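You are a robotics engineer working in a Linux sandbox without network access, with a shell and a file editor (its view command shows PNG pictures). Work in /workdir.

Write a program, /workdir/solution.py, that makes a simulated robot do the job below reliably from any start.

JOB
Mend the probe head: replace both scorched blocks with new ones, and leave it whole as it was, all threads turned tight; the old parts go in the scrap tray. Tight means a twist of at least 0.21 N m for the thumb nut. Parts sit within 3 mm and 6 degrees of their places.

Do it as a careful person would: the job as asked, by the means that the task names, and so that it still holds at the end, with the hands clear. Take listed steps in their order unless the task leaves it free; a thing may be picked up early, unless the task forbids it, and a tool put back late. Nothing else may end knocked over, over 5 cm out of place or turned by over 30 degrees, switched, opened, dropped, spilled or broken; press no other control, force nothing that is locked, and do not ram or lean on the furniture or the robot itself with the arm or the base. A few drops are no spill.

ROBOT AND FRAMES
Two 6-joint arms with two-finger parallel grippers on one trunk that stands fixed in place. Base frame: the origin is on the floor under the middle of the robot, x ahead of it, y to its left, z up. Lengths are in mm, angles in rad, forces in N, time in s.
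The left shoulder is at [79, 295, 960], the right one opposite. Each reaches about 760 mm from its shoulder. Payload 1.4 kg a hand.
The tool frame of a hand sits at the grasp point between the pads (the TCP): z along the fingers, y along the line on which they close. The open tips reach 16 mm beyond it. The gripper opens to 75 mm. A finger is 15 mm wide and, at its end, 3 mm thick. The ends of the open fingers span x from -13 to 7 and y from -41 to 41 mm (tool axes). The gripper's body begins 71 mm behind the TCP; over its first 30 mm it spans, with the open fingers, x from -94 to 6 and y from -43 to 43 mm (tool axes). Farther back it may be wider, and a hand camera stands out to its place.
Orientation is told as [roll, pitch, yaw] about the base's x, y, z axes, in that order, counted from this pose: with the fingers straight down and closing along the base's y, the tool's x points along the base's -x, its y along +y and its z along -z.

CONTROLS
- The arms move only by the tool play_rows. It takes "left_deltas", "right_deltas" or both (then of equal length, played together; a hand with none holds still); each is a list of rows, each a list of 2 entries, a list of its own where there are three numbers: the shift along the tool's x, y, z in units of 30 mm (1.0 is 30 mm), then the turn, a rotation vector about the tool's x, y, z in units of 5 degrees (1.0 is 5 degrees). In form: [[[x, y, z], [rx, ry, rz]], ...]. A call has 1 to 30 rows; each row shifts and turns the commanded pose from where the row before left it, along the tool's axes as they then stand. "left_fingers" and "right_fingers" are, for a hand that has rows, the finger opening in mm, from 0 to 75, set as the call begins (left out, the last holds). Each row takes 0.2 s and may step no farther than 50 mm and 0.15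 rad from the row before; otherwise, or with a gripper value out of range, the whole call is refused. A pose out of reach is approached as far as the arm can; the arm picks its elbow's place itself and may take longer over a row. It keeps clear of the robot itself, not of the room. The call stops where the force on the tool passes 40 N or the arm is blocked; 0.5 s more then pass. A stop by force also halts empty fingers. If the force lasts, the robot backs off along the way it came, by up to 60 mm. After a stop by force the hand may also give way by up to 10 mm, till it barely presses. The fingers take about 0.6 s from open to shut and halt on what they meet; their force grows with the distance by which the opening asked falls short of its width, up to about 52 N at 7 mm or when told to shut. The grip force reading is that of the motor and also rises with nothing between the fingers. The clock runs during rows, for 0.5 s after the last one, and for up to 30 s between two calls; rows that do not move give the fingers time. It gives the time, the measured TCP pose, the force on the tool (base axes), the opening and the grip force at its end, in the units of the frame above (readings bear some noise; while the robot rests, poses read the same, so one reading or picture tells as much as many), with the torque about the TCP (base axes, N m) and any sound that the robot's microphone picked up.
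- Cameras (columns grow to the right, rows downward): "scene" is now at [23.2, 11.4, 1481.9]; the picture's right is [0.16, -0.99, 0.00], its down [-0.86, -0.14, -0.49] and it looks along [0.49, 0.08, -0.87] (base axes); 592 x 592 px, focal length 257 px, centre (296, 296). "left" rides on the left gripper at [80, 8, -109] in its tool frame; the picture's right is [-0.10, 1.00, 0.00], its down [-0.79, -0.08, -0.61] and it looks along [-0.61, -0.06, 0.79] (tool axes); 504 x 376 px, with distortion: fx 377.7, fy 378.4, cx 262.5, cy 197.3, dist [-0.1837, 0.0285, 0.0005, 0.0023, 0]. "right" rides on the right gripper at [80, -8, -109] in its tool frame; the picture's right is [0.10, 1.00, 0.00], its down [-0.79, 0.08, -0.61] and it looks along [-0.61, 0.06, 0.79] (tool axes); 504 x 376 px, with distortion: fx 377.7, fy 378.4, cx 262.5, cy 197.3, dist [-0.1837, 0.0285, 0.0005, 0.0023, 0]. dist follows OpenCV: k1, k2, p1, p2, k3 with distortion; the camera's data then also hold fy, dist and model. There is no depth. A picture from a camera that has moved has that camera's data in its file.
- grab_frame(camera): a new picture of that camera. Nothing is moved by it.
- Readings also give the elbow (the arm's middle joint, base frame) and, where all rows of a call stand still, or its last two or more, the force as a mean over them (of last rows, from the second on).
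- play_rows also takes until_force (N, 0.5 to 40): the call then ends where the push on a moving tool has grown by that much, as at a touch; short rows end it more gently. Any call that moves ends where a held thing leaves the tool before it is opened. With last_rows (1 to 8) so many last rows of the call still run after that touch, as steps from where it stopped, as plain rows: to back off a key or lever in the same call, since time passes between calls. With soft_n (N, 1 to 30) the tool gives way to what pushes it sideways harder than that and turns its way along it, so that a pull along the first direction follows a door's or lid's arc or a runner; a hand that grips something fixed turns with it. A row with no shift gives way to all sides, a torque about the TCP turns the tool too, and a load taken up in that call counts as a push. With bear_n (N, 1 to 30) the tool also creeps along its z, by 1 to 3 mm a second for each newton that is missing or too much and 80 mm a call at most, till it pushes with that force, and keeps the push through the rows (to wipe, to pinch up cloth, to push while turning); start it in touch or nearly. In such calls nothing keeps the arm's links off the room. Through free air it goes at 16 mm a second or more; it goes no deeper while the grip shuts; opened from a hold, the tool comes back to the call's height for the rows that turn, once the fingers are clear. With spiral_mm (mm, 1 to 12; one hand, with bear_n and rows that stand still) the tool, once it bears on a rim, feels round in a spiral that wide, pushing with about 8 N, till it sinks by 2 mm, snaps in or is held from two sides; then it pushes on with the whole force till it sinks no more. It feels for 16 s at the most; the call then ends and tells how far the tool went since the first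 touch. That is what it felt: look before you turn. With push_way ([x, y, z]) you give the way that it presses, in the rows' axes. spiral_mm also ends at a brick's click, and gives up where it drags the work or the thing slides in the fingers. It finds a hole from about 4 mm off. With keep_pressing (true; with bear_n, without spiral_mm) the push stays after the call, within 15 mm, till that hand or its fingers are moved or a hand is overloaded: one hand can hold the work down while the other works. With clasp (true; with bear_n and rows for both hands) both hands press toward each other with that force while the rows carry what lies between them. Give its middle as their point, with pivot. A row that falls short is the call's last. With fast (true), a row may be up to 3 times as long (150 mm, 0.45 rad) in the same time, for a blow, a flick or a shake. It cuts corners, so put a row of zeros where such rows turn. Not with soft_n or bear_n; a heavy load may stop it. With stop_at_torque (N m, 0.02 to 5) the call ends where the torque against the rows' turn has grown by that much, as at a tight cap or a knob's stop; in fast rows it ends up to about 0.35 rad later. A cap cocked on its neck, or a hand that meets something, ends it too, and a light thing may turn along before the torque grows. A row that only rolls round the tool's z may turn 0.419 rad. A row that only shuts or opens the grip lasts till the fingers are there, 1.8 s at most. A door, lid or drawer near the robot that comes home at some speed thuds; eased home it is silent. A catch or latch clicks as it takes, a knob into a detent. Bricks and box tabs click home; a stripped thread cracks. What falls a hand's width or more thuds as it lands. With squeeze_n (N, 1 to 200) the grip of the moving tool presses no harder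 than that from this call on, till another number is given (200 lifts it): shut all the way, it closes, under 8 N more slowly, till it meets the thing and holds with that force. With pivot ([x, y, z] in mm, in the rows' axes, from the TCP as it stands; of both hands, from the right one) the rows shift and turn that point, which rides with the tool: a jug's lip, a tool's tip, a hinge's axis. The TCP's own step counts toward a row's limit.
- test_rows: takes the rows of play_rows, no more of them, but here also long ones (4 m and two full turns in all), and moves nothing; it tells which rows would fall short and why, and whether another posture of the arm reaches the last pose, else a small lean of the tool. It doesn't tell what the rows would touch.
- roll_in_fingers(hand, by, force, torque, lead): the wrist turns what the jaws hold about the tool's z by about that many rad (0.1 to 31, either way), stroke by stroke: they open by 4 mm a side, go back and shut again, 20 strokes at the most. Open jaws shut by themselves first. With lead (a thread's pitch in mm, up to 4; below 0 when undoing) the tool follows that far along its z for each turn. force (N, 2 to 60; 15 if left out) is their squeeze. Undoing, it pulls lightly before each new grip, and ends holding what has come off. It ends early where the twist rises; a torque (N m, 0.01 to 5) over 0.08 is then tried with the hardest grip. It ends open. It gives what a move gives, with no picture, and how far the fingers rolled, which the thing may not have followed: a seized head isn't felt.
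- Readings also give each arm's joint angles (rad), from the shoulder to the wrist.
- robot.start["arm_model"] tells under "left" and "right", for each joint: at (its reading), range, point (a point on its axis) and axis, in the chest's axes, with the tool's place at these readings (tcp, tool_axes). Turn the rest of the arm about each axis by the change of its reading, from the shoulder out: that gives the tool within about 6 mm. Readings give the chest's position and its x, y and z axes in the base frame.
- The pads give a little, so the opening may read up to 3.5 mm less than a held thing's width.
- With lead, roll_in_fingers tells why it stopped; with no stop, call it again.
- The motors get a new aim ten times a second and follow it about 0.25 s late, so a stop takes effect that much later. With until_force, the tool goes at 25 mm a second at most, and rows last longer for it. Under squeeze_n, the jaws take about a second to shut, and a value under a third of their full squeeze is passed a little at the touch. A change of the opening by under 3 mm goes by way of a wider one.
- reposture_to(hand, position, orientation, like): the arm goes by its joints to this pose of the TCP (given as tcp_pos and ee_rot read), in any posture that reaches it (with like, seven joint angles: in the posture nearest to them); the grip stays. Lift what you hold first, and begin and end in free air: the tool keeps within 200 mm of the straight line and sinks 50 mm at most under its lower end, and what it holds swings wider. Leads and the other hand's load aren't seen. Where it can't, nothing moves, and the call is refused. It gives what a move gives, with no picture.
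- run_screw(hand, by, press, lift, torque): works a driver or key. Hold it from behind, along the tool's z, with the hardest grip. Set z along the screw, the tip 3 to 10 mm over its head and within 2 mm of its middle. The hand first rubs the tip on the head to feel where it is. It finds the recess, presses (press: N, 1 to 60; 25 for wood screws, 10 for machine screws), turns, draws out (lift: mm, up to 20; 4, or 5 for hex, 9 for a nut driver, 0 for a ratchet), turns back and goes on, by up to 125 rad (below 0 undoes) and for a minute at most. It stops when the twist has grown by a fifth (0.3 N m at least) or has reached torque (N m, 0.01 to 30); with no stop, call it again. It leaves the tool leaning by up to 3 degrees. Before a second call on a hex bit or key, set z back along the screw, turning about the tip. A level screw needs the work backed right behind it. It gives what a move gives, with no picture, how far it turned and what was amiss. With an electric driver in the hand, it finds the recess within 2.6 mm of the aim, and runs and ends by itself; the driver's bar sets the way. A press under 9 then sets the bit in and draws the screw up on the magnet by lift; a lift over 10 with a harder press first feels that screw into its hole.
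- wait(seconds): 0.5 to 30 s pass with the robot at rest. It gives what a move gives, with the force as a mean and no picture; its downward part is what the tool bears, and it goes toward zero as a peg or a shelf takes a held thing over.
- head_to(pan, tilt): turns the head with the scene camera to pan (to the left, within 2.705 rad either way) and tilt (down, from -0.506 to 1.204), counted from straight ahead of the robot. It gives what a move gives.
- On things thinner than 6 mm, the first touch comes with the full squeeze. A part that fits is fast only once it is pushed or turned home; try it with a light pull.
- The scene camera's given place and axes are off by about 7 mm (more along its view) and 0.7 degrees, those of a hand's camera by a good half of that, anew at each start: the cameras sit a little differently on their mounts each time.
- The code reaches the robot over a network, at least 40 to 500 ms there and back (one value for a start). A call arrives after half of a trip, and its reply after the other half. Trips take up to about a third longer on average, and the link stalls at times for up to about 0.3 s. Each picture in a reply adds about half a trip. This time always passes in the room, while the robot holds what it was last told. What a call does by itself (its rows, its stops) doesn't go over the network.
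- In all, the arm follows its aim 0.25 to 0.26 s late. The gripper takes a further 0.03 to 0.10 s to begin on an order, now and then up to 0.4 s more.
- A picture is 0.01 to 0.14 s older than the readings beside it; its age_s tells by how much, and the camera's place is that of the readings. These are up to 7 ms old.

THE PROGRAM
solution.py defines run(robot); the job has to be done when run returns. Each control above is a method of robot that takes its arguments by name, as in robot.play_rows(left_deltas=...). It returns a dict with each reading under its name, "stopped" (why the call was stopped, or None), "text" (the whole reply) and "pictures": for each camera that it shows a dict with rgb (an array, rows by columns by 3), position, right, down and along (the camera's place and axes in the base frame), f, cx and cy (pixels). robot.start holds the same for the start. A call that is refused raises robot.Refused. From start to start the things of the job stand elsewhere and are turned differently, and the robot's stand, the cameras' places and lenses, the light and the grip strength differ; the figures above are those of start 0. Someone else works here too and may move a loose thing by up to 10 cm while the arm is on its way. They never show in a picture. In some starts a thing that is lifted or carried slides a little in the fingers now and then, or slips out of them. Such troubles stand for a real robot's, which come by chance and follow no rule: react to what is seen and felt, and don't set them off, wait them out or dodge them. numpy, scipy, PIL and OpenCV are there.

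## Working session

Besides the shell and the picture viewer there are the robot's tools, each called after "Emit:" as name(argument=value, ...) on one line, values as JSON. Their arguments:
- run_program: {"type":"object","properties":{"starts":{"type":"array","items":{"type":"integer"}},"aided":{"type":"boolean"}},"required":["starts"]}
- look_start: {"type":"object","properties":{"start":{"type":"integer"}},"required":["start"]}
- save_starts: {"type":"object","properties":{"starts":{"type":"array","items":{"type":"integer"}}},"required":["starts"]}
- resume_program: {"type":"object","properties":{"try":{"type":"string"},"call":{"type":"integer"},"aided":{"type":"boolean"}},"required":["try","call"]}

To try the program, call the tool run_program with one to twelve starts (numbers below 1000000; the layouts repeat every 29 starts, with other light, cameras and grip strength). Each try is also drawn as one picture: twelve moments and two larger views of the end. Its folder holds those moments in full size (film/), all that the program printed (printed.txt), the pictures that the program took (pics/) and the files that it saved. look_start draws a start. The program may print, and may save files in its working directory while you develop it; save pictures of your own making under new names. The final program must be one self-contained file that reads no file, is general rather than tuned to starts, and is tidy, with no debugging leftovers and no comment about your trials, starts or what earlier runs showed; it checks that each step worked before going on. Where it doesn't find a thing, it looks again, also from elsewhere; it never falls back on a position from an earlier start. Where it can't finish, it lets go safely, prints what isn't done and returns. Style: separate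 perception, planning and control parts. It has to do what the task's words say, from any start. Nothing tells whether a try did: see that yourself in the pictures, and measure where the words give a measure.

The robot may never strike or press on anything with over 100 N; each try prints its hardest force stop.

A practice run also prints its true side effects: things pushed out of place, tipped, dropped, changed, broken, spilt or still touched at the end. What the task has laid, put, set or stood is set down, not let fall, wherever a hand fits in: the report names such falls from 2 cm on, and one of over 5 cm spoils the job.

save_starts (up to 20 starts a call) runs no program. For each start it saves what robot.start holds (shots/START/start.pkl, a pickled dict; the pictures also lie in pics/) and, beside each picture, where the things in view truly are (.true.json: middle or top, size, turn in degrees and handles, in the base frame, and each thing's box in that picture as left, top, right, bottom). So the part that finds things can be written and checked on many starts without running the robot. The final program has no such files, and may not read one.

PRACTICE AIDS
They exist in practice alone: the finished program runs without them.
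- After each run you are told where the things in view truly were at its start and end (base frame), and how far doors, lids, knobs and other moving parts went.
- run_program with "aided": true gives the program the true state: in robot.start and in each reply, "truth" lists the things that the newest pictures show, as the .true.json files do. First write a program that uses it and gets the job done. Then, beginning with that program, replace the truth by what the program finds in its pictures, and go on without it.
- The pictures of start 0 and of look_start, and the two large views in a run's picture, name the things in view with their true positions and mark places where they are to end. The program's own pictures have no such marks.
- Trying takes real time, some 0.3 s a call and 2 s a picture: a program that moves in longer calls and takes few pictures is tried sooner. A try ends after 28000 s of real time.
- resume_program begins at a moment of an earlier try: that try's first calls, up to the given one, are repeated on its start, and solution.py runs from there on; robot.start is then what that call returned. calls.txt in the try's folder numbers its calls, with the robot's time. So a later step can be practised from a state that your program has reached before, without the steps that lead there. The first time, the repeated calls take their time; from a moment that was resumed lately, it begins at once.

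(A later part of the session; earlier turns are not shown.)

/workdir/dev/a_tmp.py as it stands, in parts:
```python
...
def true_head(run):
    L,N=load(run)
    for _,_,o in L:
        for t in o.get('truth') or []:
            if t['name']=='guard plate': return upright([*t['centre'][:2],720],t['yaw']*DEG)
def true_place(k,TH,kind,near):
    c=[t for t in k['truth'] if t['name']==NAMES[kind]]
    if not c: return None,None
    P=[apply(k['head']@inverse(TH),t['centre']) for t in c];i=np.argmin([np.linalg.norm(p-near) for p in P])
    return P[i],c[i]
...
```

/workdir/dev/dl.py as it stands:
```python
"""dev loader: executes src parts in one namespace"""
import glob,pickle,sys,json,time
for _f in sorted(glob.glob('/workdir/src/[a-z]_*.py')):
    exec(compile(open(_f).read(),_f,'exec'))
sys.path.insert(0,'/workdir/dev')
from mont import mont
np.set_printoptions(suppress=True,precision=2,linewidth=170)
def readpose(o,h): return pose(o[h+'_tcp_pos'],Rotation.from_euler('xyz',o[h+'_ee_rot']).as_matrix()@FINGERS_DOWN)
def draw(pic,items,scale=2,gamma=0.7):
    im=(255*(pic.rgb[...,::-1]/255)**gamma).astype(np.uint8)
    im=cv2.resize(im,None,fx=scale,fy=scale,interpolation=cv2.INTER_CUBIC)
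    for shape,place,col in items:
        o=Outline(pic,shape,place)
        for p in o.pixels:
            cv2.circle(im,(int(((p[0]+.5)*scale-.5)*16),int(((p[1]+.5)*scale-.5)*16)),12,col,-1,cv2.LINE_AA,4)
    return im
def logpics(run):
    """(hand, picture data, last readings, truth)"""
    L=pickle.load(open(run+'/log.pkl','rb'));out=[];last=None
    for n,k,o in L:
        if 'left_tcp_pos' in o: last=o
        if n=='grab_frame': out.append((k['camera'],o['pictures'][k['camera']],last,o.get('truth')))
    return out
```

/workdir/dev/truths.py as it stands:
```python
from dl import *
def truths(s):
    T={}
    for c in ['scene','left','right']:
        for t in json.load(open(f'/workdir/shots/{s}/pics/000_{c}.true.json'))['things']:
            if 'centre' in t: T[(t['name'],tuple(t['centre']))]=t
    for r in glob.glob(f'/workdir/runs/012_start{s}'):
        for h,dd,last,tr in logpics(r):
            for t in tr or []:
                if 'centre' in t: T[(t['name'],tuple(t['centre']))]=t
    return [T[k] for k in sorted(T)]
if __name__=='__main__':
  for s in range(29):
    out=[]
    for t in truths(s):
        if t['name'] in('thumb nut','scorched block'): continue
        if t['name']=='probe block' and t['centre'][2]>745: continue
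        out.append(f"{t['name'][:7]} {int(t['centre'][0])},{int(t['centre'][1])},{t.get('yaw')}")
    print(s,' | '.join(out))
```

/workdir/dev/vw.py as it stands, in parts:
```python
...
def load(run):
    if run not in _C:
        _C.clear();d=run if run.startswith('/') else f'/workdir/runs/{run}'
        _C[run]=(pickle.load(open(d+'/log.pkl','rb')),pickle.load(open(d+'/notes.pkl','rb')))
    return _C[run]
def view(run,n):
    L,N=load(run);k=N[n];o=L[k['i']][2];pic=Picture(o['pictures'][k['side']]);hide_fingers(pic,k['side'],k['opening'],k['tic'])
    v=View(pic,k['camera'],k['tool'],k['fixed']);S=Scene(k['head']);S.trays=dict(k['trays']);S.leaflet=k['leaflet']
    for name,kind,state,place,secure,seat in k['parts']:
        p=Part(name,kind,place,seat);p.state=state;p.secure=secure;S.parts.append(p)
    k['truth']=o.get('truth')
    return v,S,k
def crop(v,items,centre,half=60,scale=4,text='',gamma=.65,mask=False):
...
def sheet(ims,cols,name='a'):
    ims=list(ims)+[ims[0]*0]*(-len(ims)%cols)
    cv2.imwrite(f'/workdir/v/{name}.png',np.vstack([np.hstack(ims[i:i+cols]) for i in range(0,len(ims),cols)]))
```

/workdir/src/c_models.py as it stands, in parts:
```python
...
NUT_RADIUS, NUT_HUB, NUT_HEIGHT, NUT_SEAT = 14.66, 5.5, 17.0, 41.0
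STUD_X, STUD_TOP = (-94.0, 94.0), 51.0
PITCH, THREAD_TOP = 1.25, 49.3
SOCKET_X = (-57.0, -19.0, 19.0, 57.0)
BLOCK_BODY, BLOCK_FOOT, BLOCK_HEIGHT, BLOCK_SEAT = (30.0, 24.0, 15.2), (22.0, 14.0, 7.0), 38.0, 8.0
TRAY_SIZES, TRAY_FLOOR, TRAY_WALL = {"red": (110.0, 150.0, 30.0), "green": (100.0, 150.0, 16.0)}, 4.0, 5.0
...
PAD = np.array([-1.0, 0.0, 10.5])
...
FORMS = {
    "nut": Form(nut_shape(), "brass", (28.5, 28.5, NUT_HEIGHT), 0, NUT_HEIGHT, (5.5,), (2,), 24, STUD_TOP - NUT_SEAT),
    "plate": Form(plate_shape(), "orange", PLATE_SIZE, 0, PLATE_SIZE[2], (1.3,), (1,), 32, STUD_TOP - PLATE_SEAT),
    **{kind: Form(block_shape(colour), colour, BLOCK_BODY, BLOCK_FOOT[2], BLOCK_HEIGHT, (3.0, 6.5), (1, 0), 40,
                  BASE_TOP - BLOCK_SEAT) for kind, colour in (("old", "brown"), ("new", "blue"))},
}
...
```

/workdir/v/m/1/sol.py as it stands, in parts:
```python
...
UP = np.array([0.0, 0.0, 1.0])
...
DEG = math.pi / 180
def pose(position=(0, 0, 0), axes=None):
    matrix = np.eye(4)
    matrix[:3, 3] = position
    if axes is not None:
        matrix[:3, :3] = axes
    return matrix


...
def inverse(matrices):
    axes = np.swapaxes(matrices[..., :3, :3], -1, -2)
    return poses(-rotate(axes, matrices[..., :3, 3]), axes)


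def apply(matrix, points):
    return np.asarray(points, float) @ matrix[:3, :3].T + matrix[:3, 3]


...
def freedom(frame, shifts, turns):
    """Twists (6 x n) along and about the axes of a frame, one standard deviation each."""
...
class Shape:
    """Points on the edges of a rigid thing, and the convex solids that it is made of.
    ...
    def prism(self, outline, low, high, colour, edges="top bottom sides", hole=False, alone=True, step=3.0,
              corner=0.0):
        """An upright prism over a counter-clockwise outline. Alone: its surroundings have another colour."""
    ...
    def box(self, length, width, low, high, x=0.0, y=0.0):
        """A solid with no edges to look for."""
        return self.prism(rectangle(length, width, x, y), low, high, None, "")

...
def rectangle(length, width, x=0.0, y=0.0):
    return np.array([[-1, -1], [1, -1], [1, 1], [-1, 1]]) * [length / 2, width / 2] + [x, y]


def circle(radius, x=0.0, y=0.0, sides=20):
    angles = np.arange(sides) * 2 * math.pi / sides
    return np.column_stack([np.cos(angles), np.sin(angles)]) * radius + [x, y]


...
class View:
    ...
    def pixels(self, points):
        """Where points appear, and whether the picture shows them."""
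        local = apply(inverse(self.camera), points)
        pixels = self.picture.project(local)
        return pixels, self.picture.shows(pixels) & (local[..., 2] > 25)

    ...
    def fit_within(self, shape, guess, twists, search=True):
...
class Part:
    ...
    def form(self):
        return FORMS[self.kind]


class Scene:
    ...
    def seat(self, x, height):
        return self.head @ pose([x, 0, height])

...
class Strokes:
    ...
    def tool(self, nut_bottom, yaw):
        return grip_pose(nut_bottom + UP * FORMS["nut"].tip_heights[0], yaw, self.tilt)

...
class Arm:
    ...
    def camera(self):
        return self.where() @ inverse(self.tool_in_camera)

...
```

```bash
cd /workdir; dev/tv 016_start0 600 664 | grep -v "settle\|hold\|swing_back" | cut -c1-170; echo; dev/tv 016_start0 361 400 | grep -v "settle\|hold\|swing_back" | cut -c1-170 | tail -14
```

```text
[605] LOOK r look_with_load<align<put_on<screw_on fixed=True [0.1 -0.5 -0.3] [-0.02 -0.02 -0.04] tilt 27
[606] r sink<put_on tcp [98.8 -2.6 76.2] lag [-0.5 -0.5 -0.2] [-0.4 0.2 0] F [3 1 -1] Tz 0.02 w 26.6 load [94.2 -0.2 51.8] 
[607] r sink<put_on tcp [99.3 -2.4 74.4] lag [-1 -0.3 -0.9] [-0.3 0.3 -0.1] F [4 0 -1] Tz -0.02 w 26.6 load [94.8 0 50] 
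[608] r sink<put_on tcp [99.4 -2.5 72.6] lag [-1 -0.2 -1.6] [-0.2 0.3 0] F [-4 -2 0] Tz 0.0 w 27.0 load [94.9 -0.2 48.2] 
[609] r circle_round<put_on tcp [100.2 -2.3 73] lag [-1.8 0.2 -2] [0.2 0.4 -0.2] F [-5 -3 -1] Tz -0.03 w 27.0 load [95.9 0 48.6] 
[610] r swing<put_on tcp [88.6 -0.6 72.2] lag [0.6 0 -1.6] [0.1 0 -0.8] F [-4 -3 0] Tz 0.06 w 26.6 load [93.6 -0.3 47.8] 
[611] r comes_up<put_on tcp [88.5 -0.3 74.1] lag [0.4 -0.3 2.6] [0 -0.1 -0.4] F [-1 -1 -5] Tz 0.04 w 26.6 load [93.5 0 49.7] 
[612] r comes_up<put_on tcp [87.9 -0.3 75.1] lag [0.8 -0.7 8.2] [-0.4 -0.4 -0.3] F [-6 -6 -15] Tz 0.03 w 26.6 load [92.7 -0.1 50.6] 
[613] r comes_up<put_on tcp [88.4 -0.6 72.5] lag [0.7 -0.1 -1.9] [-0.4 0 -0.3] F [4 5 5] Tz -0.02 w 26.6 load [93.3 -0.2 48.1] 
[615] r swing<stroke f=20 tcp [89.9 0.2 73.7] lag [-1.1 0.6 -1.8] [0.4 0.3 -0.9] F [3 3 1] Tz 0.07 w 28.5 
[618] LOOK r see_nut<run_down<screw_on fixed=True [-1.1 2.2 0.8] [-0.02 -0.15 0.28] tilt 25
 rise 6.8 reckoned 7.3
[619] r swing<stroke f=20 tcp [89.9 0.1 72.9] lag [-1 0.7 -1.4] [0.3 0 -0.3] F [-5 -5 1] Tz 0.05 w 28.9 
[621] r swing<stroke f=20 tcp [87.8 -0.4 72.1] lag [0.8 -0.4 -1.2] [-0.1 -0.4 -0.9] F [-3 -3 -2] Tz 0.04 w 26.6 
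[623] r swing<stroke f=20 tcp [88.7 -0.1 71] lag [-0.1 0 -0.6] [0 -0.4 -0.5] F [-5 -6 -3] Tz 0.06 w 28.5 
[625] r swing<stroke f=20 tcp [87.7 0 67.8] lag [0.6 -0.7 2.1] [-0.4 -0.4 -0.5] F [-4 -5 -6] Tz 0.03 w 28.9 
[628] LOOK r see_nut<run_down<screw_on fixed=True [-0.5 -0.1 -0.7] [0.09 0.1 0.23] tilt 25
 rise 4.7 reckoned 5.2
[629] r swing<stroke f=20 tcp [88 -0.7 71.1] lag [0.9 0 -1.8] [-0.1 -0.1 -0.8] F [0 0 2] Tz 0.06 w 27.0 
[631] r swing<stroke f=20 tcp [87.8 -0.5 69.2] lag [0.9 -0.3 -0.4] [-0.2 -0.1 -0.9] F [3 2 2] Tz 0.08 w 28.5 
[633] r swing<stroke f=20 tcp [88 -0.5 68.7] lag [0.7 -0.2 -0.4] [0 -0.3 -0.6] F [-6 -5 0] Tz 0.08 w 28.9 
[635] r swing<stroke f=20 tcp [88.3 -0.1 67.8] lag [0.2 -0.3 0] [-0.1 -0.4 -0.3] F [-2 -2 -3] Tz 0.04 w 27.0 
[638] LOOK r see_nut<run_down<screw_on fixed=True [0 -0.1 0.3] [0.1 0.03 -0.06] tilt 25
 rise 2.6 reckoned 3.1
[639] r swing<stroke f=20 tcp [88.2 -0.5 67.7] lag [0.6 -0.1 -0.4] [-0.1 -0.3 -0.4] F [-5 -4 0] Tz 0.04 w 28.5 
[641] r swing<stroke f=20 tcp [88 -0.1 65.2] lag [0.5 -0.5 1.6] [-0.4 -0.3 -0.7] F [-3 -6 -4] Tz 0.05 w 28.9 
[643] r swing<stroke f=20 tcp [87.3 -0.3 64] lag [1.1 -0.9 2.3] [-0.3 -0.3 -0.4] F [-5 -4 -5] Tz 0.02 w 27.0 
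[645] r swing<stroke f=20 tcp [88 -0.4 64.9] lag [0.7 -0.3 0.8] [-0.1 -0.2 -0.4] F [-5 -5 0] Tz 0.08 w 28.5 
[648] LOOK r see_nut<run_down<screw_on fixed=True [0.1 -0.3 -0.6] [0.02 -0.05 -0.02] tilt 25
 rise 0.4 reckoned 1.0
[649] r swing<stroke f=20 tcp [93.2 -3.2 65.4] lag [0 0 0] [0 0 0] F [2 1 0] Tz -0.2 w 28.9 stopped in row 9 (right hand): the torqu
[652] LOOK r see_nut<run_down<screw_on fixed=True [-0.3 0.6 0.4] [-0.05 0.02 0.03] tilt 25
 rise 0.3 reckoned 0.8
[655] r set_fingers<tighten f=0 tcp [98.2 -3.3 61.9] lag [-0.4 0 2.4] [0 0.4 -1.3] F [-4 -2 0] Tz -0.05 w 28.1 
[656] r move<tighten tcp [97.8 -3.7 61.8] lag [0.2 -0.1 3] [0.4 -0.1 -0.9] F [4 2 0] Tz -0.01 w 27.8 
[657] r move<tighten tcp [98.1 -4.5 62.5] lag [0.3 0.7 2.4] [0.3 -0.1 -0.8] F [7 3 -1] Tz -0.1 w 27.4 
[658] r move<tighten tcp [97.9 -4.8 62.3] lag [0.4 0.9 2.5] [0.4 0.3 -2.3] F [6 2 0] Tz 0.24 w 27.0 
[659] r move<tighten tcp [98.1 -5.2 62] lag [0.2 1.3 2.9] [0.5 0.4 -3.1] F [-2 -1 -3] Tz 0.24 w 27.0 
[660] r move<tighten tcp [97.5 -5.2 62.2] lag [0.3 1 2.8] [0.7 0.4 -3.5] F [4 1 0] Tz 0.34 w 27.0 
[661] r move<tighten tcp [97 -5.4 62.2] lag [0.5 0.7 2.8] [0.8 0.5 -3.7] F [6 0 0] Tz 0.42 w 27.0 
[662] r set_fingers<tighten f=41 tcp [94.9 -6.3 62] lag [2.7 -0.2 3] [0.5 -0.6 -1.5] F [3 2 -1] Tz 0.03 w 41.1 
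[663] r tighten<screw_on tcp [95.9 -3.6 87.7] lag [0 -1.2 3.1] [0.2 -0.1 -1.5] F [2 0 -1] Tz 0.02 w 41.1 
[665] LOOK r see_nut<tighten<screw_on fixed=True [1 -1.9 -0.2] [-0.33 0.02 -0.21] tilt 25
 rise 0.8 reckoned 0.0
STEP park the left arm from call 665 t 1043.2

[368] l take<pick tcp [-196.1 -48.1 22] lag [0.7 0.5 -1.3] [0.2 0 -0.1] F [0 -1 1] Tz -0.02 w 40.0 
[371] l set_fingers<take f=0 tcp [-195.1 -46.7 22.3] lag [-0.5 -0.1 0.5] [0.4 -0.1 -0.2] F [1 0 1] Tz -0.03 w 28.5 
[372] l take<pick tcp [-194.8 -47.2 39.9] lag [-0.5 0.3 0.8] [0.4 -0.1 -0.1] F [0 1 -1] Tz 0.03 w 28.5 load [-194.8 -47.2 17.5] 
[373] l travel<align tcp [-94.1 -0.3 88.3] lag [0.3 0.1 -1] [0.1 0.3 0.4] F [1 0 0] Tz 0.0 w 28.5 load [-94 -0.2 66] 
[375] LOOK l look_with_load<align<put_on<screw_on fixed=True [-0.6 -0.6 0.6] [0.2 0.13 0.04] tilt 0
[377] l align<put_on tcp [-93.5 1.5 76.9] lag [-0.8 -0.7 -0.9] [0.1 -0.1 0.2] F [-1 1 0] Tz -0.01 w 28.5 load [-93.7 0.7 55.6] 
[381] LOOK l look_with_load<align<put_on<screw_on fixed=True [0.3 0.6 0.4] [0.01 0.09 0.24] tilt 1
[389] LOOK l look_with_load<align<put_on<screw_on fixed=True [0 -0.2 1] [-0.37 0.04 0.12] tilt 1
[393] LOOK l look_with_load<align<put_on<screw_on fixed=True [0.3 0.2 0.2] [0.01 -0.04 0.09] tilt 1
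[399] l sink<put_on tcp [-93.7 0.1 75.3] lag [-0.3 0.7 -7.8] [0.8 -0.4 -0.2] F [2 3 22] Tz -0.01 w 28.5 load [-93.7 -0.1 53.5] 
[400] l sink<put_on tcp [-94.3 -1.5 72.6] lag [1.3 1.5 -7.6] [0.9 -0.5 -0.1] F [0 0 4] Tz -0.01 w 28.5 load [-94.3 -1.8 50.8] 
[401] l sink<put_on tcp [-93.9 -1.5 70.4] lag [1 1.8 -7.9] [0.8 -0.5 -0.1] F [1 3 21] Tz -0.04 w 28.5 load [-93.9 -1.7 48.6] 
[402] l circle_round<put_on tcp [-93.9 -1.1 70] lag [0.8 1.5 -7.5] [1.2 -0.6 0] F [1 2 21] Tz 0.0 w 28.5 load [-93.9 -1.5 48.2] 
[403] l swing<put_on tcp [-94.5 1.9 68.7] lag [-1.2 -1.8 -0.8] [-0.5 0.5 -0.5] F [1 -2 10] Tz 0.03 w 28.5 load [-94.5 2.4 47] 
```

```bash
cd /workdir; grep -n "STEP\|TROUBLE" runs/016_start2/trace.txt | tail -22;  dev/tv 016_start2 384 831 | grep  "sink\|circle\|swing<put\|comes_up\|STEP\|TROUB" | cut -c1-150 | head -64
```

```text
384:STEP screw the right thumb nut on tight from call 387 t 706.2
562:TROUBLE the right thumb nut does not catch its thread
564:STEP set the right thumb nut down from call 565 t 937.8
576:STEP screw the right thumb nut on tight from call 576 t 953.1
719:TROUBLE the right thumb nut does not catch its thread
721:STEP set the right thumb nut down from call 719 t 1147.3
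733:STEP screw the right thumb nut on tight from call 730 t 1164.2
822:TROUBLE the fingers have lost the right thumb nut
824:STEP screw the right thumb nut on tight from call 819 t 1289.9
831:TROUBLE the right thumb nut is not on its stud
832:STEP find the right thumb nut from call 825 t 1300.2
857:TROUBLE the right thumb nut is not to be found
858:STEP find the right thumb nut from call 849 t 1332.9
883:TROUBLE the right thumb nut is not to be found
884:STEP find the right thumb nut from call 873 t 1365.9
909:TROUBLE the right thumb nut is not to be found
910:STEP find the right thumb nut from call 897 t 1398.0
935:TROUBLE the right thumb nut is not to be found
936:STEP find the right thumb nut from call 921 t 1430.0
961:TROUBLE the right thumb nut is not to be found
962:STEP park the left arm from call 945 t 1461.5
963:STEP park the right arm from call 945 t 1461.5
STEP screw the right thumb nut on tight from call 387 t 706.2
[428] r sink<put_on tcp [97.4 0.1 79.8] lag [0.9 -1.7 -0.4] [-0.5 -0.3 -0.5] F [-1 -1 0] Tz -0.01 w 28.2 load [94.4 -0.6 51.5] 
[429] r sink<put_on tcp [97.4 -0.4 76.9] lag [1.4 -1.7 0] [-0.5 -0.4 -0.4] F [1 0 0] Tz 0.02 w 28.2 load [94.5 -1.2 48.6] 
[430] r sink<put_on tcp [96.9 -0.1 75.3] lag [1.1 -2.2 -0.9] [-0.5 -0.3 -0.5] F [3 2 3] Tz 0.01 w 28.2 load [94 -0.9 47] 
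[431] r circle_round<put_on tcp [99 2.3 75.1] lag [-1.3 0 -0.7] [0.2 0.3 -0.1] F [-3 0 0] Tz 0.02 w 28.2 load [96.4 1.8 46.8] 
[432] r swing<put_on tcp [88.8 1.1 75] lag [-1.8 -2.2 -0.7] [-0.5 0.4 -0.4] F [3 0 2] Tz 0.01 w 27.9 load [91.6 1.9 46.7] 
[433] r comes_up<put_on tcp [89.8 -2 77.3] lag [1.3 -1.2 2.6] [-0.4 -0.4 -0.5] F [1 0 -2] Tz -0.03 w 27.9 load [92.6 -1.5 49] 
[434] r comes_up<put_on tcp [90.2 -1.7 83.5] lag [1.1 -0.8 2.9] [-0.3 -0.4 -0.4] F [0 0 -2] Tz 0.0 w 27.9 load [93.1 -1.3 55.2] 
[464] r sink<put_on tcp [97.4 0.2 81.1] lag [0.5 0.6 -0.9] [-0.1 -0.1 0.1] F [2 2 -1] Tz -0.01 w 27.9 load [93.9 -0.3 51.6] 
[465] r sink<put_on tcp [97.2 0.7 79.2] lag [0 0.4 -1.5] [-0.1 0 0.1] F [0 0 1] Tz -0.01 w 27.9 load [93.7 0.2 49.7] 
[466] r sink<put_on tcp [97 0.9 76.1] lag [-0.2 0.2 -0.9] [-0.1 0 0.1] F [-1 -1 0] Tz -0.04 w 27.9 load [93.5 0.4 46.6] 
[467] r circle_round<put_on tcp [97 2.2 76.3] lag [-1.6 0.3 -1.1] [0.4 0.6 0] F [-2 -1 0] Tz -0.03 w 27.9 load [93.8 2.1 46.8] 
[468] r swing<put_on tcp [91.5 -0.7 73.8] lag [0.1 0.8 1.9] [0.4 0 -0.4] F [4 1 1] Tz -0.01 w 27.2 load [95 -0.1 44.4] 
[469] r comes_up<put_on tcp [91.1 -1.1 77.4] lag [0.6 0.4 3.8] [0.4 0.1 -0.4] F [0 0 -2] Tz 0.02 w 27.2 load [94.6 -0.6 48] 
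[470] r comes_up<put_on tcp [91.3 -0.8 84.6] lag [0.3 0.5 3] [0.4 0.2 -0.4] F [1 0 -2] Tz 0.0 w 27.2 load [94.7 -0.2 55.2] 
[489] r sink<put_on tcp [105.3 0.7 83.9] lag [0.4 0.7 1.1] [0.5 -0.1 0] F [2 1 0] Tz 0.03 w 27.2 load [94 -0.1 52] 
[490] r sink<put_on tcp [105.5 1.7 83] lag [-0.6 0.9 -0.6] [0.5 0 0] F [0 0 0] Tz -0.01 w 27.2 load [94.2 0.9 51.2] 
[491] r circle_round<put_on tcp [105 3 83.1] lag [-2 0.4 -0.8] [0.3 0.5 0.1] F [-2 0 0] Tz -0.01 w 27.2 load [93.5 2.5 51.4] 
[492] r swing<put_on tcp [83 -1.4 76.5] lag [0.5 0.6 1.6] [0.3 -0.3 -0.4] F [4 1 -2] Tz 0.05 w 27.2 load [94.7 -0.6 44.8] 
[493] r comes_up<put_on tcp [82.9 -0.9 81.3] lag [0 0.5 2.2] [0.3 0 -0.2] F [2 -1 -2] Tz 0.01 w 27.2 load [94.6 0 49.6] 
[494] r comes_up<put_on tcp [82.7 -0.4 88] lag [-0.4 0.2 2] [0.3 0.1 -0.2] F [4 2 -2] Tz 0.03 w 27.2 load [94.4 0.5 56.3] 
[521] r sink<put_on tcp [105.6 1.7 85.2] lag [-0.3 -0.3 -1.5] [-0.3 -0.2 -0.3] F [-2 -1 -1] Tz 0.0 w 27.2 load [93.8 0.6 53.1] 
[522] r sink<put_on tcp [104.9 1.5 83.3] lag [-0.2 -1 -2.1] [-0.3 -0.1 -0.4] F [0 -1 0] Tz 0.04 w 27.2 load [93.1 0.5 51.2] 
[523] r sink<put_on tcp [105.1 1.3 80.2] lag [0 -0.8 -1.5] [-0.3 -0.1 -0.4] F [-1 0 0] Tz 0.0 w 27.2 load [93.3 0.3 48.1] 
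[524] r circle_round<put_on tcp [104.4 2 79.6] lag [-0.7 -1.5 -0.9] [-0.4 0.1 0.1] F [-3 -2 -2] Tz 0.03 w 27.2 load [92.6 1.2 47.5] 
[525] r swing<put_on tcp [82.3 -2.4 77] lag [1.4 0 1.4] [0.3 -0.3 -0.2] F [1 1 -2] Tz 0.0 w 27.2 load [94.1 -1.5 44.9] 
[526] r comes_up<put_on tcp [82.1 -1.6 81.7] lag [0.6 -0.2 2.2] [0.2 0 -0.1] F [1 1 -2] Tz 0.02 w 27.2 load [93.9 -0.6 49.5] 
[527] r comes_up<put_on tcp [82.2 -1.4 88.1] lag [0.5 -0.1 2.2] [0.2 0 -0.1] F [-1 0 -2] Tz 0.01 w 27.2 load [94 -0.4 56] 
[558] r sink<put_on tcp [106.2 1.7 84.9] lag [0.1 -0.3 -0.5] [-0.1 0 -0.3] F [0 0 0] Tz 0.02 w 27.2 load [93.9 0.7 52.3] 
[559] r sink<put_on tcp [106.2 2.1 82.7] lag [-0.4 -0.3 -0.8] [-0.2 0.2 -0.1] F [-2 -1 -1] Tz 0.05 w 27.2 load [93.9 1.3 50.1] 
[560] r sink<put_on tcp [106.4 1.7 80.8] lag [0 -0.1 -1.4] [-0.2 0.2 -0.1] F [-1 -1 0] Tz 0.02 w 27.2 load [94.1 0.8 48.2] 
[561] r circle_round<put_on tcp [105.8 2.9 80.6] lag [-1.2 -0.7 -1.2] [-0.2 0.5 0.2] F [0 1 0] Tz -0.02 w 27.2 load [93.4 2.2 48] 
[562] r swing<put_on tcp [81.3 -2 76.9] lag [0.9 -0.4 2] [0.4 -0.3 -0.4] F [0 0 -1] Tz 0.01 w 27.2 load [93.8 -1 44.4] 
[563] r comes_up<put_on tcp [81.7 -1 82.4] lag [-0.1 0 1.9] [0.3 -0.1 -0.4] F [2 1 -1] Tz -0.01 w 27.2 load [94.1 0.2 49.9] 
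[564] r comes_up<put_on tcp [81.2 -1.1 88.2] lag [0.1 -0.5 2.6] [0.3 -0.3 -0.4] F [0 0 -3] Tz 0.01 w 27.2 load [93.7 0 55.6] 
TROUBLE the right thumb nut does not catch its thread
STEP set the right thumb nut down from call 565 t 937.8
[570] r sink<put_down tcp [102.2 -123.9 33.3] lag [-1.3 0.9 -1] [0.1 0.4 0.2] F [1 0 0] Tz -0.02 w 27.2 load [90.9 -118.5 0.5] 
[571] r sink<put_down tcp [101.7 -124.5 31.1] lag [-0.7 0.4 -1.3] [0.1 0.3 0.1] F [-2 0 1] Tz 0.02 w 27.2 load [90.4 -119.1 -1.7] 
[572] r sink<put_down tcp [102.2 -124.1 28.9] lag [-1.1 0.9 -1.6] [0.1 0.4 0.2] F [0 0 0] Tz 0.02 w 27.2 load [90.9 -118.7 -3.9] 
[573] r sink<put_down tcp [101.6 -124.2 26] lag [-1 0.3 -1.2] [0.1 0.5 0.1] F [0 0 0] Tz 0.02 w 27.2 load [90.3 -118.8 -6.8] 
[574] r sink<put_down tcp [102.1 -124 23.6] lag [-1.2 0.8 -1.3] [0.1 0.4 0.2] F [2 -1 0] Tz -0.02 w 27.2 load [90.7 -118.6 -9.1] 
STEP screw the right thumb nut on tight from call 576 t 953.1
[616] r sink<put_on tcp [96.6 1.5 80.3] lag [0.2 0.7 -1.6] [0.2 0 -0.1] F [0 0 1] Tz 0.01 w 26.9 load [94.4 1.1 52.9] 
[617] r sink<put_on tcp [96.4 1.3 77.8] lag [0.4 0.5 -1.6] [0.2 0 -0.1] F [0 0 1] Tz -0.03 w 26.9 load [94.2 0.8 50.4] 
[618] r sink<put_on tcp [96.3 1.5 75] lag [0.2 0.4 -1.3] [0.2 0 -0.1] F [0 1 0] Tz -0.02 w 26.9 load [94.1 1 47.6] 
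[619] r circle_round<put_on tcp [96.3 3.1 73.9] lag [-1.5 0.4 -0.2] [0.3 0.4 0] F [-3 -2 0] Tz -0.01 w 26.9 load [94.1 2.8 46.5] 
[620] r swing<put_on tcp [92.4 -0.6 73.1] lag [0.1 0.6 0.5] [0.3 0.2 -0.2] F [3 0 2] Tz 0.03 w 26.9 load [94.7 0 45.7] 
[621] r comes_up<put_on tcp [92.8 -2.1 76.7] lag [1.6 1 2.5] [0.4 -0.2 -0.2] F [1 1 -3] Tz 0.04 w 26.9 load [95.2 -1.6 49.3] 
[622] r comes_up<put_on tcp [93 -1.9 82.6] lag [1.5 1.1 3.1] [0.4 0 -0.2] F [0 0 -2] Tz 0.01 w 26.9 load [95.4 -1.3 55.1] 
[641] r sink<put_on tcp [100.3 1 82.4] lag [-0.5 1.3 -1.5] [0.4 0.1 0.3] F [-2 -1 1] Tz 0.0 w 26.9 load [94.1 0.4 52.7] 
[642] r sink<put_on tcp [100.3 0.9 80.1] lag [-0.4 1.3 -1.7] [0.4 -0.1 0.3] F [1 0 1] Tz 0.0 w 26.9 load [94.1 0.2 50.4] 
[643] r sink<put_on tcp [99.8 1 77.4] lag [-0.6 0.8 -1.5] [0.4 0.1 0.2] F [0 0 1] Tz -0.04 w 26.9 load [93.6 0.4 47.7] 
[644] r circle_round<put_on tcp [100.1 1.2 76.2] lag [-0.8 1.1 -0.3] [0.1 0.2 -0.1] F [-2 -1 0] Tz -0.01 w 26.9 load [93.8 0.6 46.5] 
[645] r swing<put_on tcp [89.6 -1.5 73.4] lag [0.9 1.7 2.6] [0.5 -0.3 -0.7] F [4 1 -2] Tz 0.04 w 26.9 load [96 -0.9 43.8] 
[646] r comes_up<put_on tcp [89.4 -0.5 78.8] lag [0 1.5 2.6] [0.4 -0.3 -0.5] F [1 0 -2] Tz -0.02 w 26.9 load [95.7 0 49.2] 
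[647] r comes_up<put_on tcp [89.1 -0.5 84.8] lag [0 1.2 3.1] [0.4 -0.3 -0.5] F [-1 0 -2] Tz 0.01 w 26.9 load [95.5 0.1 55.2] 
[663] r sink<put_on tcp [99.5 0.1 81.8] lag [-0.3 -1 -1.5] [-0.1 -0.1 -0.1] F [0 0 0] Tz 0.01 w 26.9 load [93.7 -0.7 52.3] 
[664] r sink<put_on tcp [99.7 -0.2 79.5] lag [-0.1 -0.8 -1.7] [-0.1 -0.1 -0.1] F [1 -1 0] Tz 0.05 w 26.9 load [93.9 -0.9 50] 
[665] r sink<put_on tcp [99.7 -0.6 76.3] lag [0.3 -0.8 -1] [-0.1 -0.1 -0.1] F [0 1 0] Tz 0.0 w 26.9 load [93.9 -1.4 46.8] 
[666] r circle_round<put_on tcp [100.2 1 75.6] lag [-1.4 -0.3 -0.3] [-0.2 0.2 0.1] F [0 0 0] Tz 0.04 w 26.9 load [94.3 0.4 46.1] 
[667] r swing<put_on tcp [89.4 -1.5 73.5] lag [0.8 1.2 2.3] [0.5 -0.4 -0.4] F [4 1 -2] Tz 0.02 w 26.9 load [95.5 -1 44.1] 
[668] r comes_up<put_on tcp [89.5 -0.9 78.8] lag [0.2 1.3 2.4] [0.5 -0.1 -0.5] F [2 0 -2] Tz 0.02 w 26.9 load [95.6 -0.2 49.4] 
[669] r comes_up<put_on tcp [89.7 -0.6 84.9] lag [0 1.5 2.8] [0.5 -0.1 -0.4] F [1 1 0] Tz -0.01 w 26.9 load [95.8 0.1 55.5] 
```

```bash
cd /workdir/dev; cat > b_tmp.py <<'E'
from vw import *
L,N=load('016_start0')
for n in N:
    if N[n]['load']=='nut' and n>360:
        o=L[N[n]['i']][2]
        print(n,[(t['centre'],t['foot_top_z']) for t in o['truth'] if t['name']=='thumb nut' and t['centre'][2]>771],end=' ')
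ims=[]
def stud(top):
    return Shape().prism(circle(4.0,sides=12),41,top,'grey','top',step=1.5)
for run in ('016_start0','016_start14'):
  L,N=load(run);c=0
  for n in N:
    k=N[n]
    if not k['fixed']: continue
    v,S,k=view(run,n)
    for x in STUD_X:
        if any(p.kind=='nut' and p.state in('fitted','held') and np.linalg.norm(p.seat[:2,3]-S.seat(x,0)[:2,3])<5 for p in S.parts): continue
        P=S.seat(x,0);pt=apply(P,[0,0,48]);px,ok=v.pixels(pt[None]);d=np.linalg.norm(v.camera[:3,3]-pt);el=math.asin((v.camera[2,3]-pt[2])/d)/DEG
        if ok[0] and d<200 and el<50 and len(ims)<12 and 30<px[0,0]<470 and 30<px[0,1]<300:
            c+=1
            if c%2: ims.append(crop(v,[(stud(51),P,(0,255,0)),(stud(54),P,(0,0,255))],pt,30,5,f'{run[4:]} {n} el{el:.0f}'))
sheet(ims,4)
E
python b_tmp.py
```

```text
375 [([393.0, 101.0, 794.0], [786.0, 803.0])] 381 [([395.0, 103.0, 782.0], [773.0, 790.0])] 389 [([395.0, 103.0, 782.0], [773.0, 791.0])] 393 [([395.0, 103.0, 782.0], [773.0, 790.0])] 461 [([527.0, -31.0, 792.0], [783.0, 801.0])] 466 [([524.0, -28.0, 782.0], [773.0, 791.0])] 474 [([525.0, -29.0, 782.0], [773.0, 790.0])] 482 [([525.0, -29.0, 782.0], [773.0, 791.0])] 497 [([521.0, -31.0, 783.0], [775.0, 792.0])] 501 [([525.0, -29.0, 782.0], [773.0, 791.0])] 510 [([523.0, -30.0, 788.0], [779.0, 796.0])] 521 [([526.0, -31.0, 779.0], [770.0, 788.0])] 529 [([524.0, -29.0, 782.0], [773.0, 791.0])] 537 [([525.0, -29.0, 782.0], [773.0, 790.0])] 552 [([523.0, -31.0, 791.0], [783.0, 800.0])] 562 [([527.0, -31.0, 783.0], [775.0, 792.0])] 570 [([526.0, -31.0, 778.0], [770.0, 787.0])] 578 [([525.0, -30.0, 782.0], [773.0, 790.0])] 587 [([522.0, -31.0, 787.0], [779.0, 796.0])] 598 [([524.0, -32.0, 782.0], [774.0, 791.0])] 602 [([526.0, -31.0, 783.0], [774.0, 792.0])] 605 [([525.0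, -31.0, 780.0], [771.0, 789.0])] 
```

View /workdir/v/a.png

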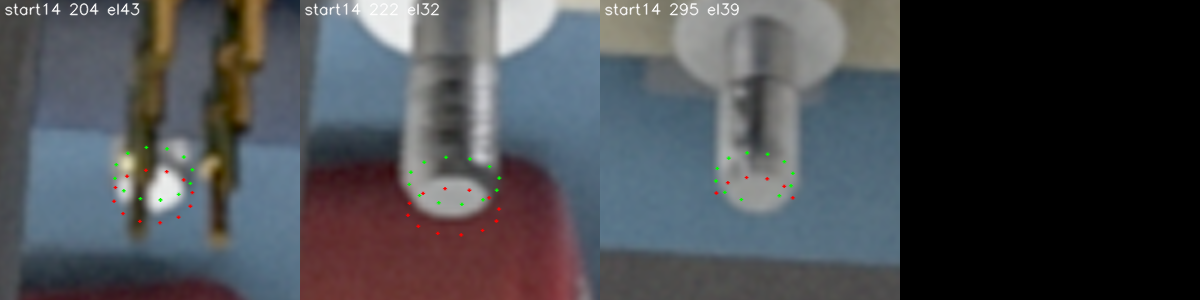

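```bash
cd /workdir; sed -i 's/STUD_X, STUD_TOP = (-94.0, 94.0), 51.0/STUD_X, STUD_TOP = (-94.0, 94.0), 53.0/' src/c_models.py; cd dev; cat > b_tmp.py <<'E'
from vw import *
from a_tmp import *
def blk(col,d,dz=0,dl=0):
    low, high = BLOCK_FOOT[2]+dl, BLOCK_FOOT[2] + BLOCK_BODY[2]+dz
    shape = Shape().prism(rectangle(30-d,24-d), low, high, col, corner=1.5, step=2)
    return shape.box(*BLOCK_FOOT[:2], 0, low).box(21, 9, high, BLOCK_HEIGHT)
for run,ns in(('016_start0',(461,(466,474,521,570,605))),('016_start14',(481,(486,)))):
    L,N=load(run);h0=N[ns[0]]['hold']
    for n in ns[1]:
        v,S,k=view(run,n);form=FORMS['nut']
        for sh,tu in(((2.5,.5,2),(.8,1,.8)),((4,.5,4),(.8,1,.8))):
            tw=freedom(inverse(v.camera)@v.tool@pose(PAD),sh,np.array(tu)*DEG)
            f=v.fit_within(form.shape,v.tool@h0,tw);print(run,n,(inverse(S.head)@f.place)[:3,3],round(f.support,2),end=' | ')
        print()
R={}
for run in('016_start0','016_start14','016_start2'):
    L,N=load(run);TH=true_head(run);last=None
    for n in N:
        k=N[n]
        if k['load']!='new': last=None;continue
        if last is None: h0=k['hold'];last=1
        v,S,k=view(run,n)
        if not v.fixed: continue
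        P,t=true_place(k,TH,'new',apply(v.tool@h0,UP*19))
        for key in((0,0,0),(.3,0,0),(.6,0,0),(.3,-.5,0),(.3,.5,0),(.3,0,.5),(.3,0,-.5)):
            tw=freedom(inverse(v.camera)@v.tool@pose(PAD),(2.5,.5,2),np.array((.8,1,.8))*DEG)
            f=v.fit_within(blk('blue',*key),v.tool@h0,tw,False)
            R.setdefault(key,[]).append([*(inverse(v.tool)[:3,:3]@(apply(f.place,UP*19)-P)),f.support])
for key in R: print(key,len(R[key]),np.median(R[key],0),np.std(R[key],0))
E
python b_tmp.py
```

```text
016_start0 466 [91.23  1.07 54.07] 0.82 | 016_start0 466 [90.63  1.35 53.7 ] 0.82 | 
016_start0 474 [92.7   1.32 53.96] 0.83 | 016_start0 474 [92.25  1.52 53.67] 0.83 | 
016_start0 521 [93.99  0.36 50.91] 0.83 | 016_start0 521 [93.24  0.69 50.43] 0.83 | 
016_start0 570 [93.83  0.5  49.94] 0.81 | 016_start0 570 [93.1   0.83 49.48] 0.83 | 
016_start0 605 [93.26  0.49 51.85] 0.83 | 016_start0 605 [92.62  0.78 51.44] 0.83 | 
016_start14 486 [-94.39  -0.46  53.78] 0.78 | 016_start14 486 [-94.39  -0.45  53.77] 0.78 | 
(0, 0, 0) 28 [-0.94  0.02  1.41  0.74] [0.65 0.54 0.97 0.14]
(0.3, 0, 0) 28 [-0.39 -0.01  0.55  0.75] [0.63 0.54 0.95 0.14]
(0.6, 0, 0) 28 [ 0.13 -0.02 -0.48  0.75] [0.57 0.55 0.95 0.15]
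(0.3, -0.5, 0) 28 [-0.24 -0.01 -0.2   0.71] [0.61 0.55 0.9  0.14]
(0.3, 0.5, 0) 28 [-0.35  0.02  1.    0.74] [0.69 0.54 0.94 0.15]
(0.3, 0, 0.5) 28 [-0.07 -0.02  0.19  0.72] [0.64 0.55 0.89 0.14]
(0.3, 0, -0.5) 28 [-0.57  0.03  0.64  0.74] [0.59 0.54 0.83 0.15]
```

```bash
cd /workdir; sed -i 's/BLOCK_BODY, BLOCK_FOOT, BLOCK_HEIGHT, BLOCK_SEAT = (30.0, 24.0, 15.2)/BLOCK_BODY, BLOCK_FOOT, BLOCK_HEIGHT, BLOCK_SEAT = (29.6, 23.6, 15.2)/' src/c_models.py; grep -n "STEP\|TROUBLE" runs/016_start16/trace.txt | head -24; cat dev/plan1.py; ls runs/016_start16/*.pkl
```

```text
1:STEP find the probe head and the trays from call 0 t 0.0
4:STEP unscrew the left thumb nut from call 5 t 10.1
66:STEP unscrew the right thumb nut from call 68 t 151.7
115:TROUBLE the right hand was stopped: stopped in row 24 (right hand): the held thing left the tool; the commanded pose is now the measured one
116:STEP set the right thumb nut down from call 118 t 279.8
128:STEP take the guard plate off from call 129 t 291.2
144:STEP find the scorched blocks from call 145 t 315.0
149:STEP scrap the block from socket 1 from call 151 t 326.1
169:STEP scrap the block from socket 3 from call 171 t 351.1
186:STEP find the spare blocks from call 189 t 381.4
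189:STEP fit the spare block 2 from call 192 t 387.7
190:TROUBLE no hand can take the spare block 2 to its place
191:STEP fit the spare block 2 from call 192 t 387.7
192:TROUBLE no hand can take the spare block 2 to its place
193:STEP fit the spare block 2 from call 192 t 387.7
194:TROUBLE no hand can take the spare block 2 to its place
195:STEP fit the spare block 2 from call 192 t 387.7
196:TROUBLE no hand can take the spare block 2 to its place
197:STEP fit the spare block 2 from call 192 t 387.7
198:TROUBLE no hand can take the spare block 2 to its place
199:STEP fit the spare block 1 from call 192 t 387.7
200:TROUBLE no hand can take the spare block 1 to its place
201:STEP fit the spare block 1 from call 192 t 387.7
202:TROUBLE no hand can take the spare block 1 to its place
from truths import *
def models_of(s):
    d=pickle.load(open(f'/workdir/shots/{s}/start.pkl','rb'))
    chest=pose(d["chest position"], Rotation.from_matrix(np.transpose(d["chest axes"])).as_matrix())
    return [ArmModel(h,Linkage(d['arm_model'][h],chest)) for h in('left','right')]
def scene_of(s):
    T=truths(s);up=lambda t,z=720:upright([*t['centre'][:2],z],t['yaw']*DEG)
    g=lambda n:[t for t in T if t['name']==n]
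    S=Scene(up(g('guard plate')[0]))
    if g('leaflet'): S.leaflet=up(g('leaflet')[0])
    else: S.leaflet=S.head@pose([0,240,0])
    S.trays['red']=up(g('scrap tray')[0])
    if g('green spares tray'): S.trays['green']=up(g('green spares tray')[0])
    P=lambda n,k,x,z:Part(n,k,S.seat(x,z),S.seat(x,z))
    S.parts=[P('nutA','nut',-94,41),P('nutB','nut',94,41),P('plate','plate',0,33)]+[P(f'b{i}','old' if i%2==0 else 'new',x,8) for i,x in enumerate(SOCKET_X)]
    S.parts+=[Part('spare','new',up(t,724)) for t in g('probe block') if t['centre'][2]<745]
    L=apply(inverse(S.head),S.bench.cells)
    class V: match=staticmethod(lambda c,p:1.0*((L[...,1]>-200)&(L[...,1]<400)&(L[...,0]<470)&(S.bench.cells[...,0]>185)))
    S.bench.add(V)
    return S
def gs(g): return None if g is None else f"{g.side[0]} yaw{math.degrees(yaw_of(g.tool@pose(axes=FINGERS_DOWN))):.0f} t{math.degrees(math.acos(-g.tool[2,2])):.0f} w{g.width:.0f} sk{g.skew/DEG:.0f} c{g.cost:.1f}"
if __name__=='__main__':
  for s in [int(a) for a in sys.argv[1:]] or range(29):
    M=models_of(s);S=scene_of(s);t0=time.time();out=[]
    for n in S.those('nut'):
        k=plan_strokes(M,S,n);out.append(k and f'{k.side[0]} t{k.tilt/DEG:.0f} {k.low/DEG:.0f}+{(k.high-k.low)/DEG:.0f}')
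    t1=time.time()
    S.parts=S.parts[2:]
    pl=S.parts[0]
    out.append(gs(best_hop(M,S,pl,S.free_spots(224,52,np.array([0,20,-20,45,-45,90])*DEG,pl.place[:3,3]))))
    t2=time.time()
    S.parts=S.parts[1:]
    olds=S.those('old');S.parts=[p for p in S.parts if p.kind!='old']
    for p in S.those('new','loose'):
        seats=np.array([o.seat@upright([0,0,0],y) for o in olds for y in(0,math.pi)])
        g=best_hop(M,S,p,(seats,np.zeros(4)),straight_only=True)
        r=np.linalg.norm(p.place[:2,3]-[60,-300])
        if g is None: out.append(f'r{r:.0f} STAGE '+str(gs(best_hop(M,S,p,S.free_spots(34,34,np.arange(0,360,30)*DEG,S.head[:3,3])))))
        else: out.append(f'r{r:.0f} '+gs(g))
    print(s,' | '.join(map(str,out)),np.round([t1-t0,t2-t1,time.time()-t2],1))
runs/016_start16/ck_0.pkl
runs/016_start16/ck_118.pkl
runs/016_start16/ck_129.pkl
runs/016_start16/ck_145.pkl
runs/016_start16/ck_151.pkl
runs/016_start16/ck_171.pkl
runs/016_start16/ck_189.pkl
runs/016_start16/ck_192.pkl
runs/016_start16/ck_5.pkl
runs/016_start16/ck_68.pkl
runs/016_start16/log.pkl
runs/016_start16/notes.pkl
```

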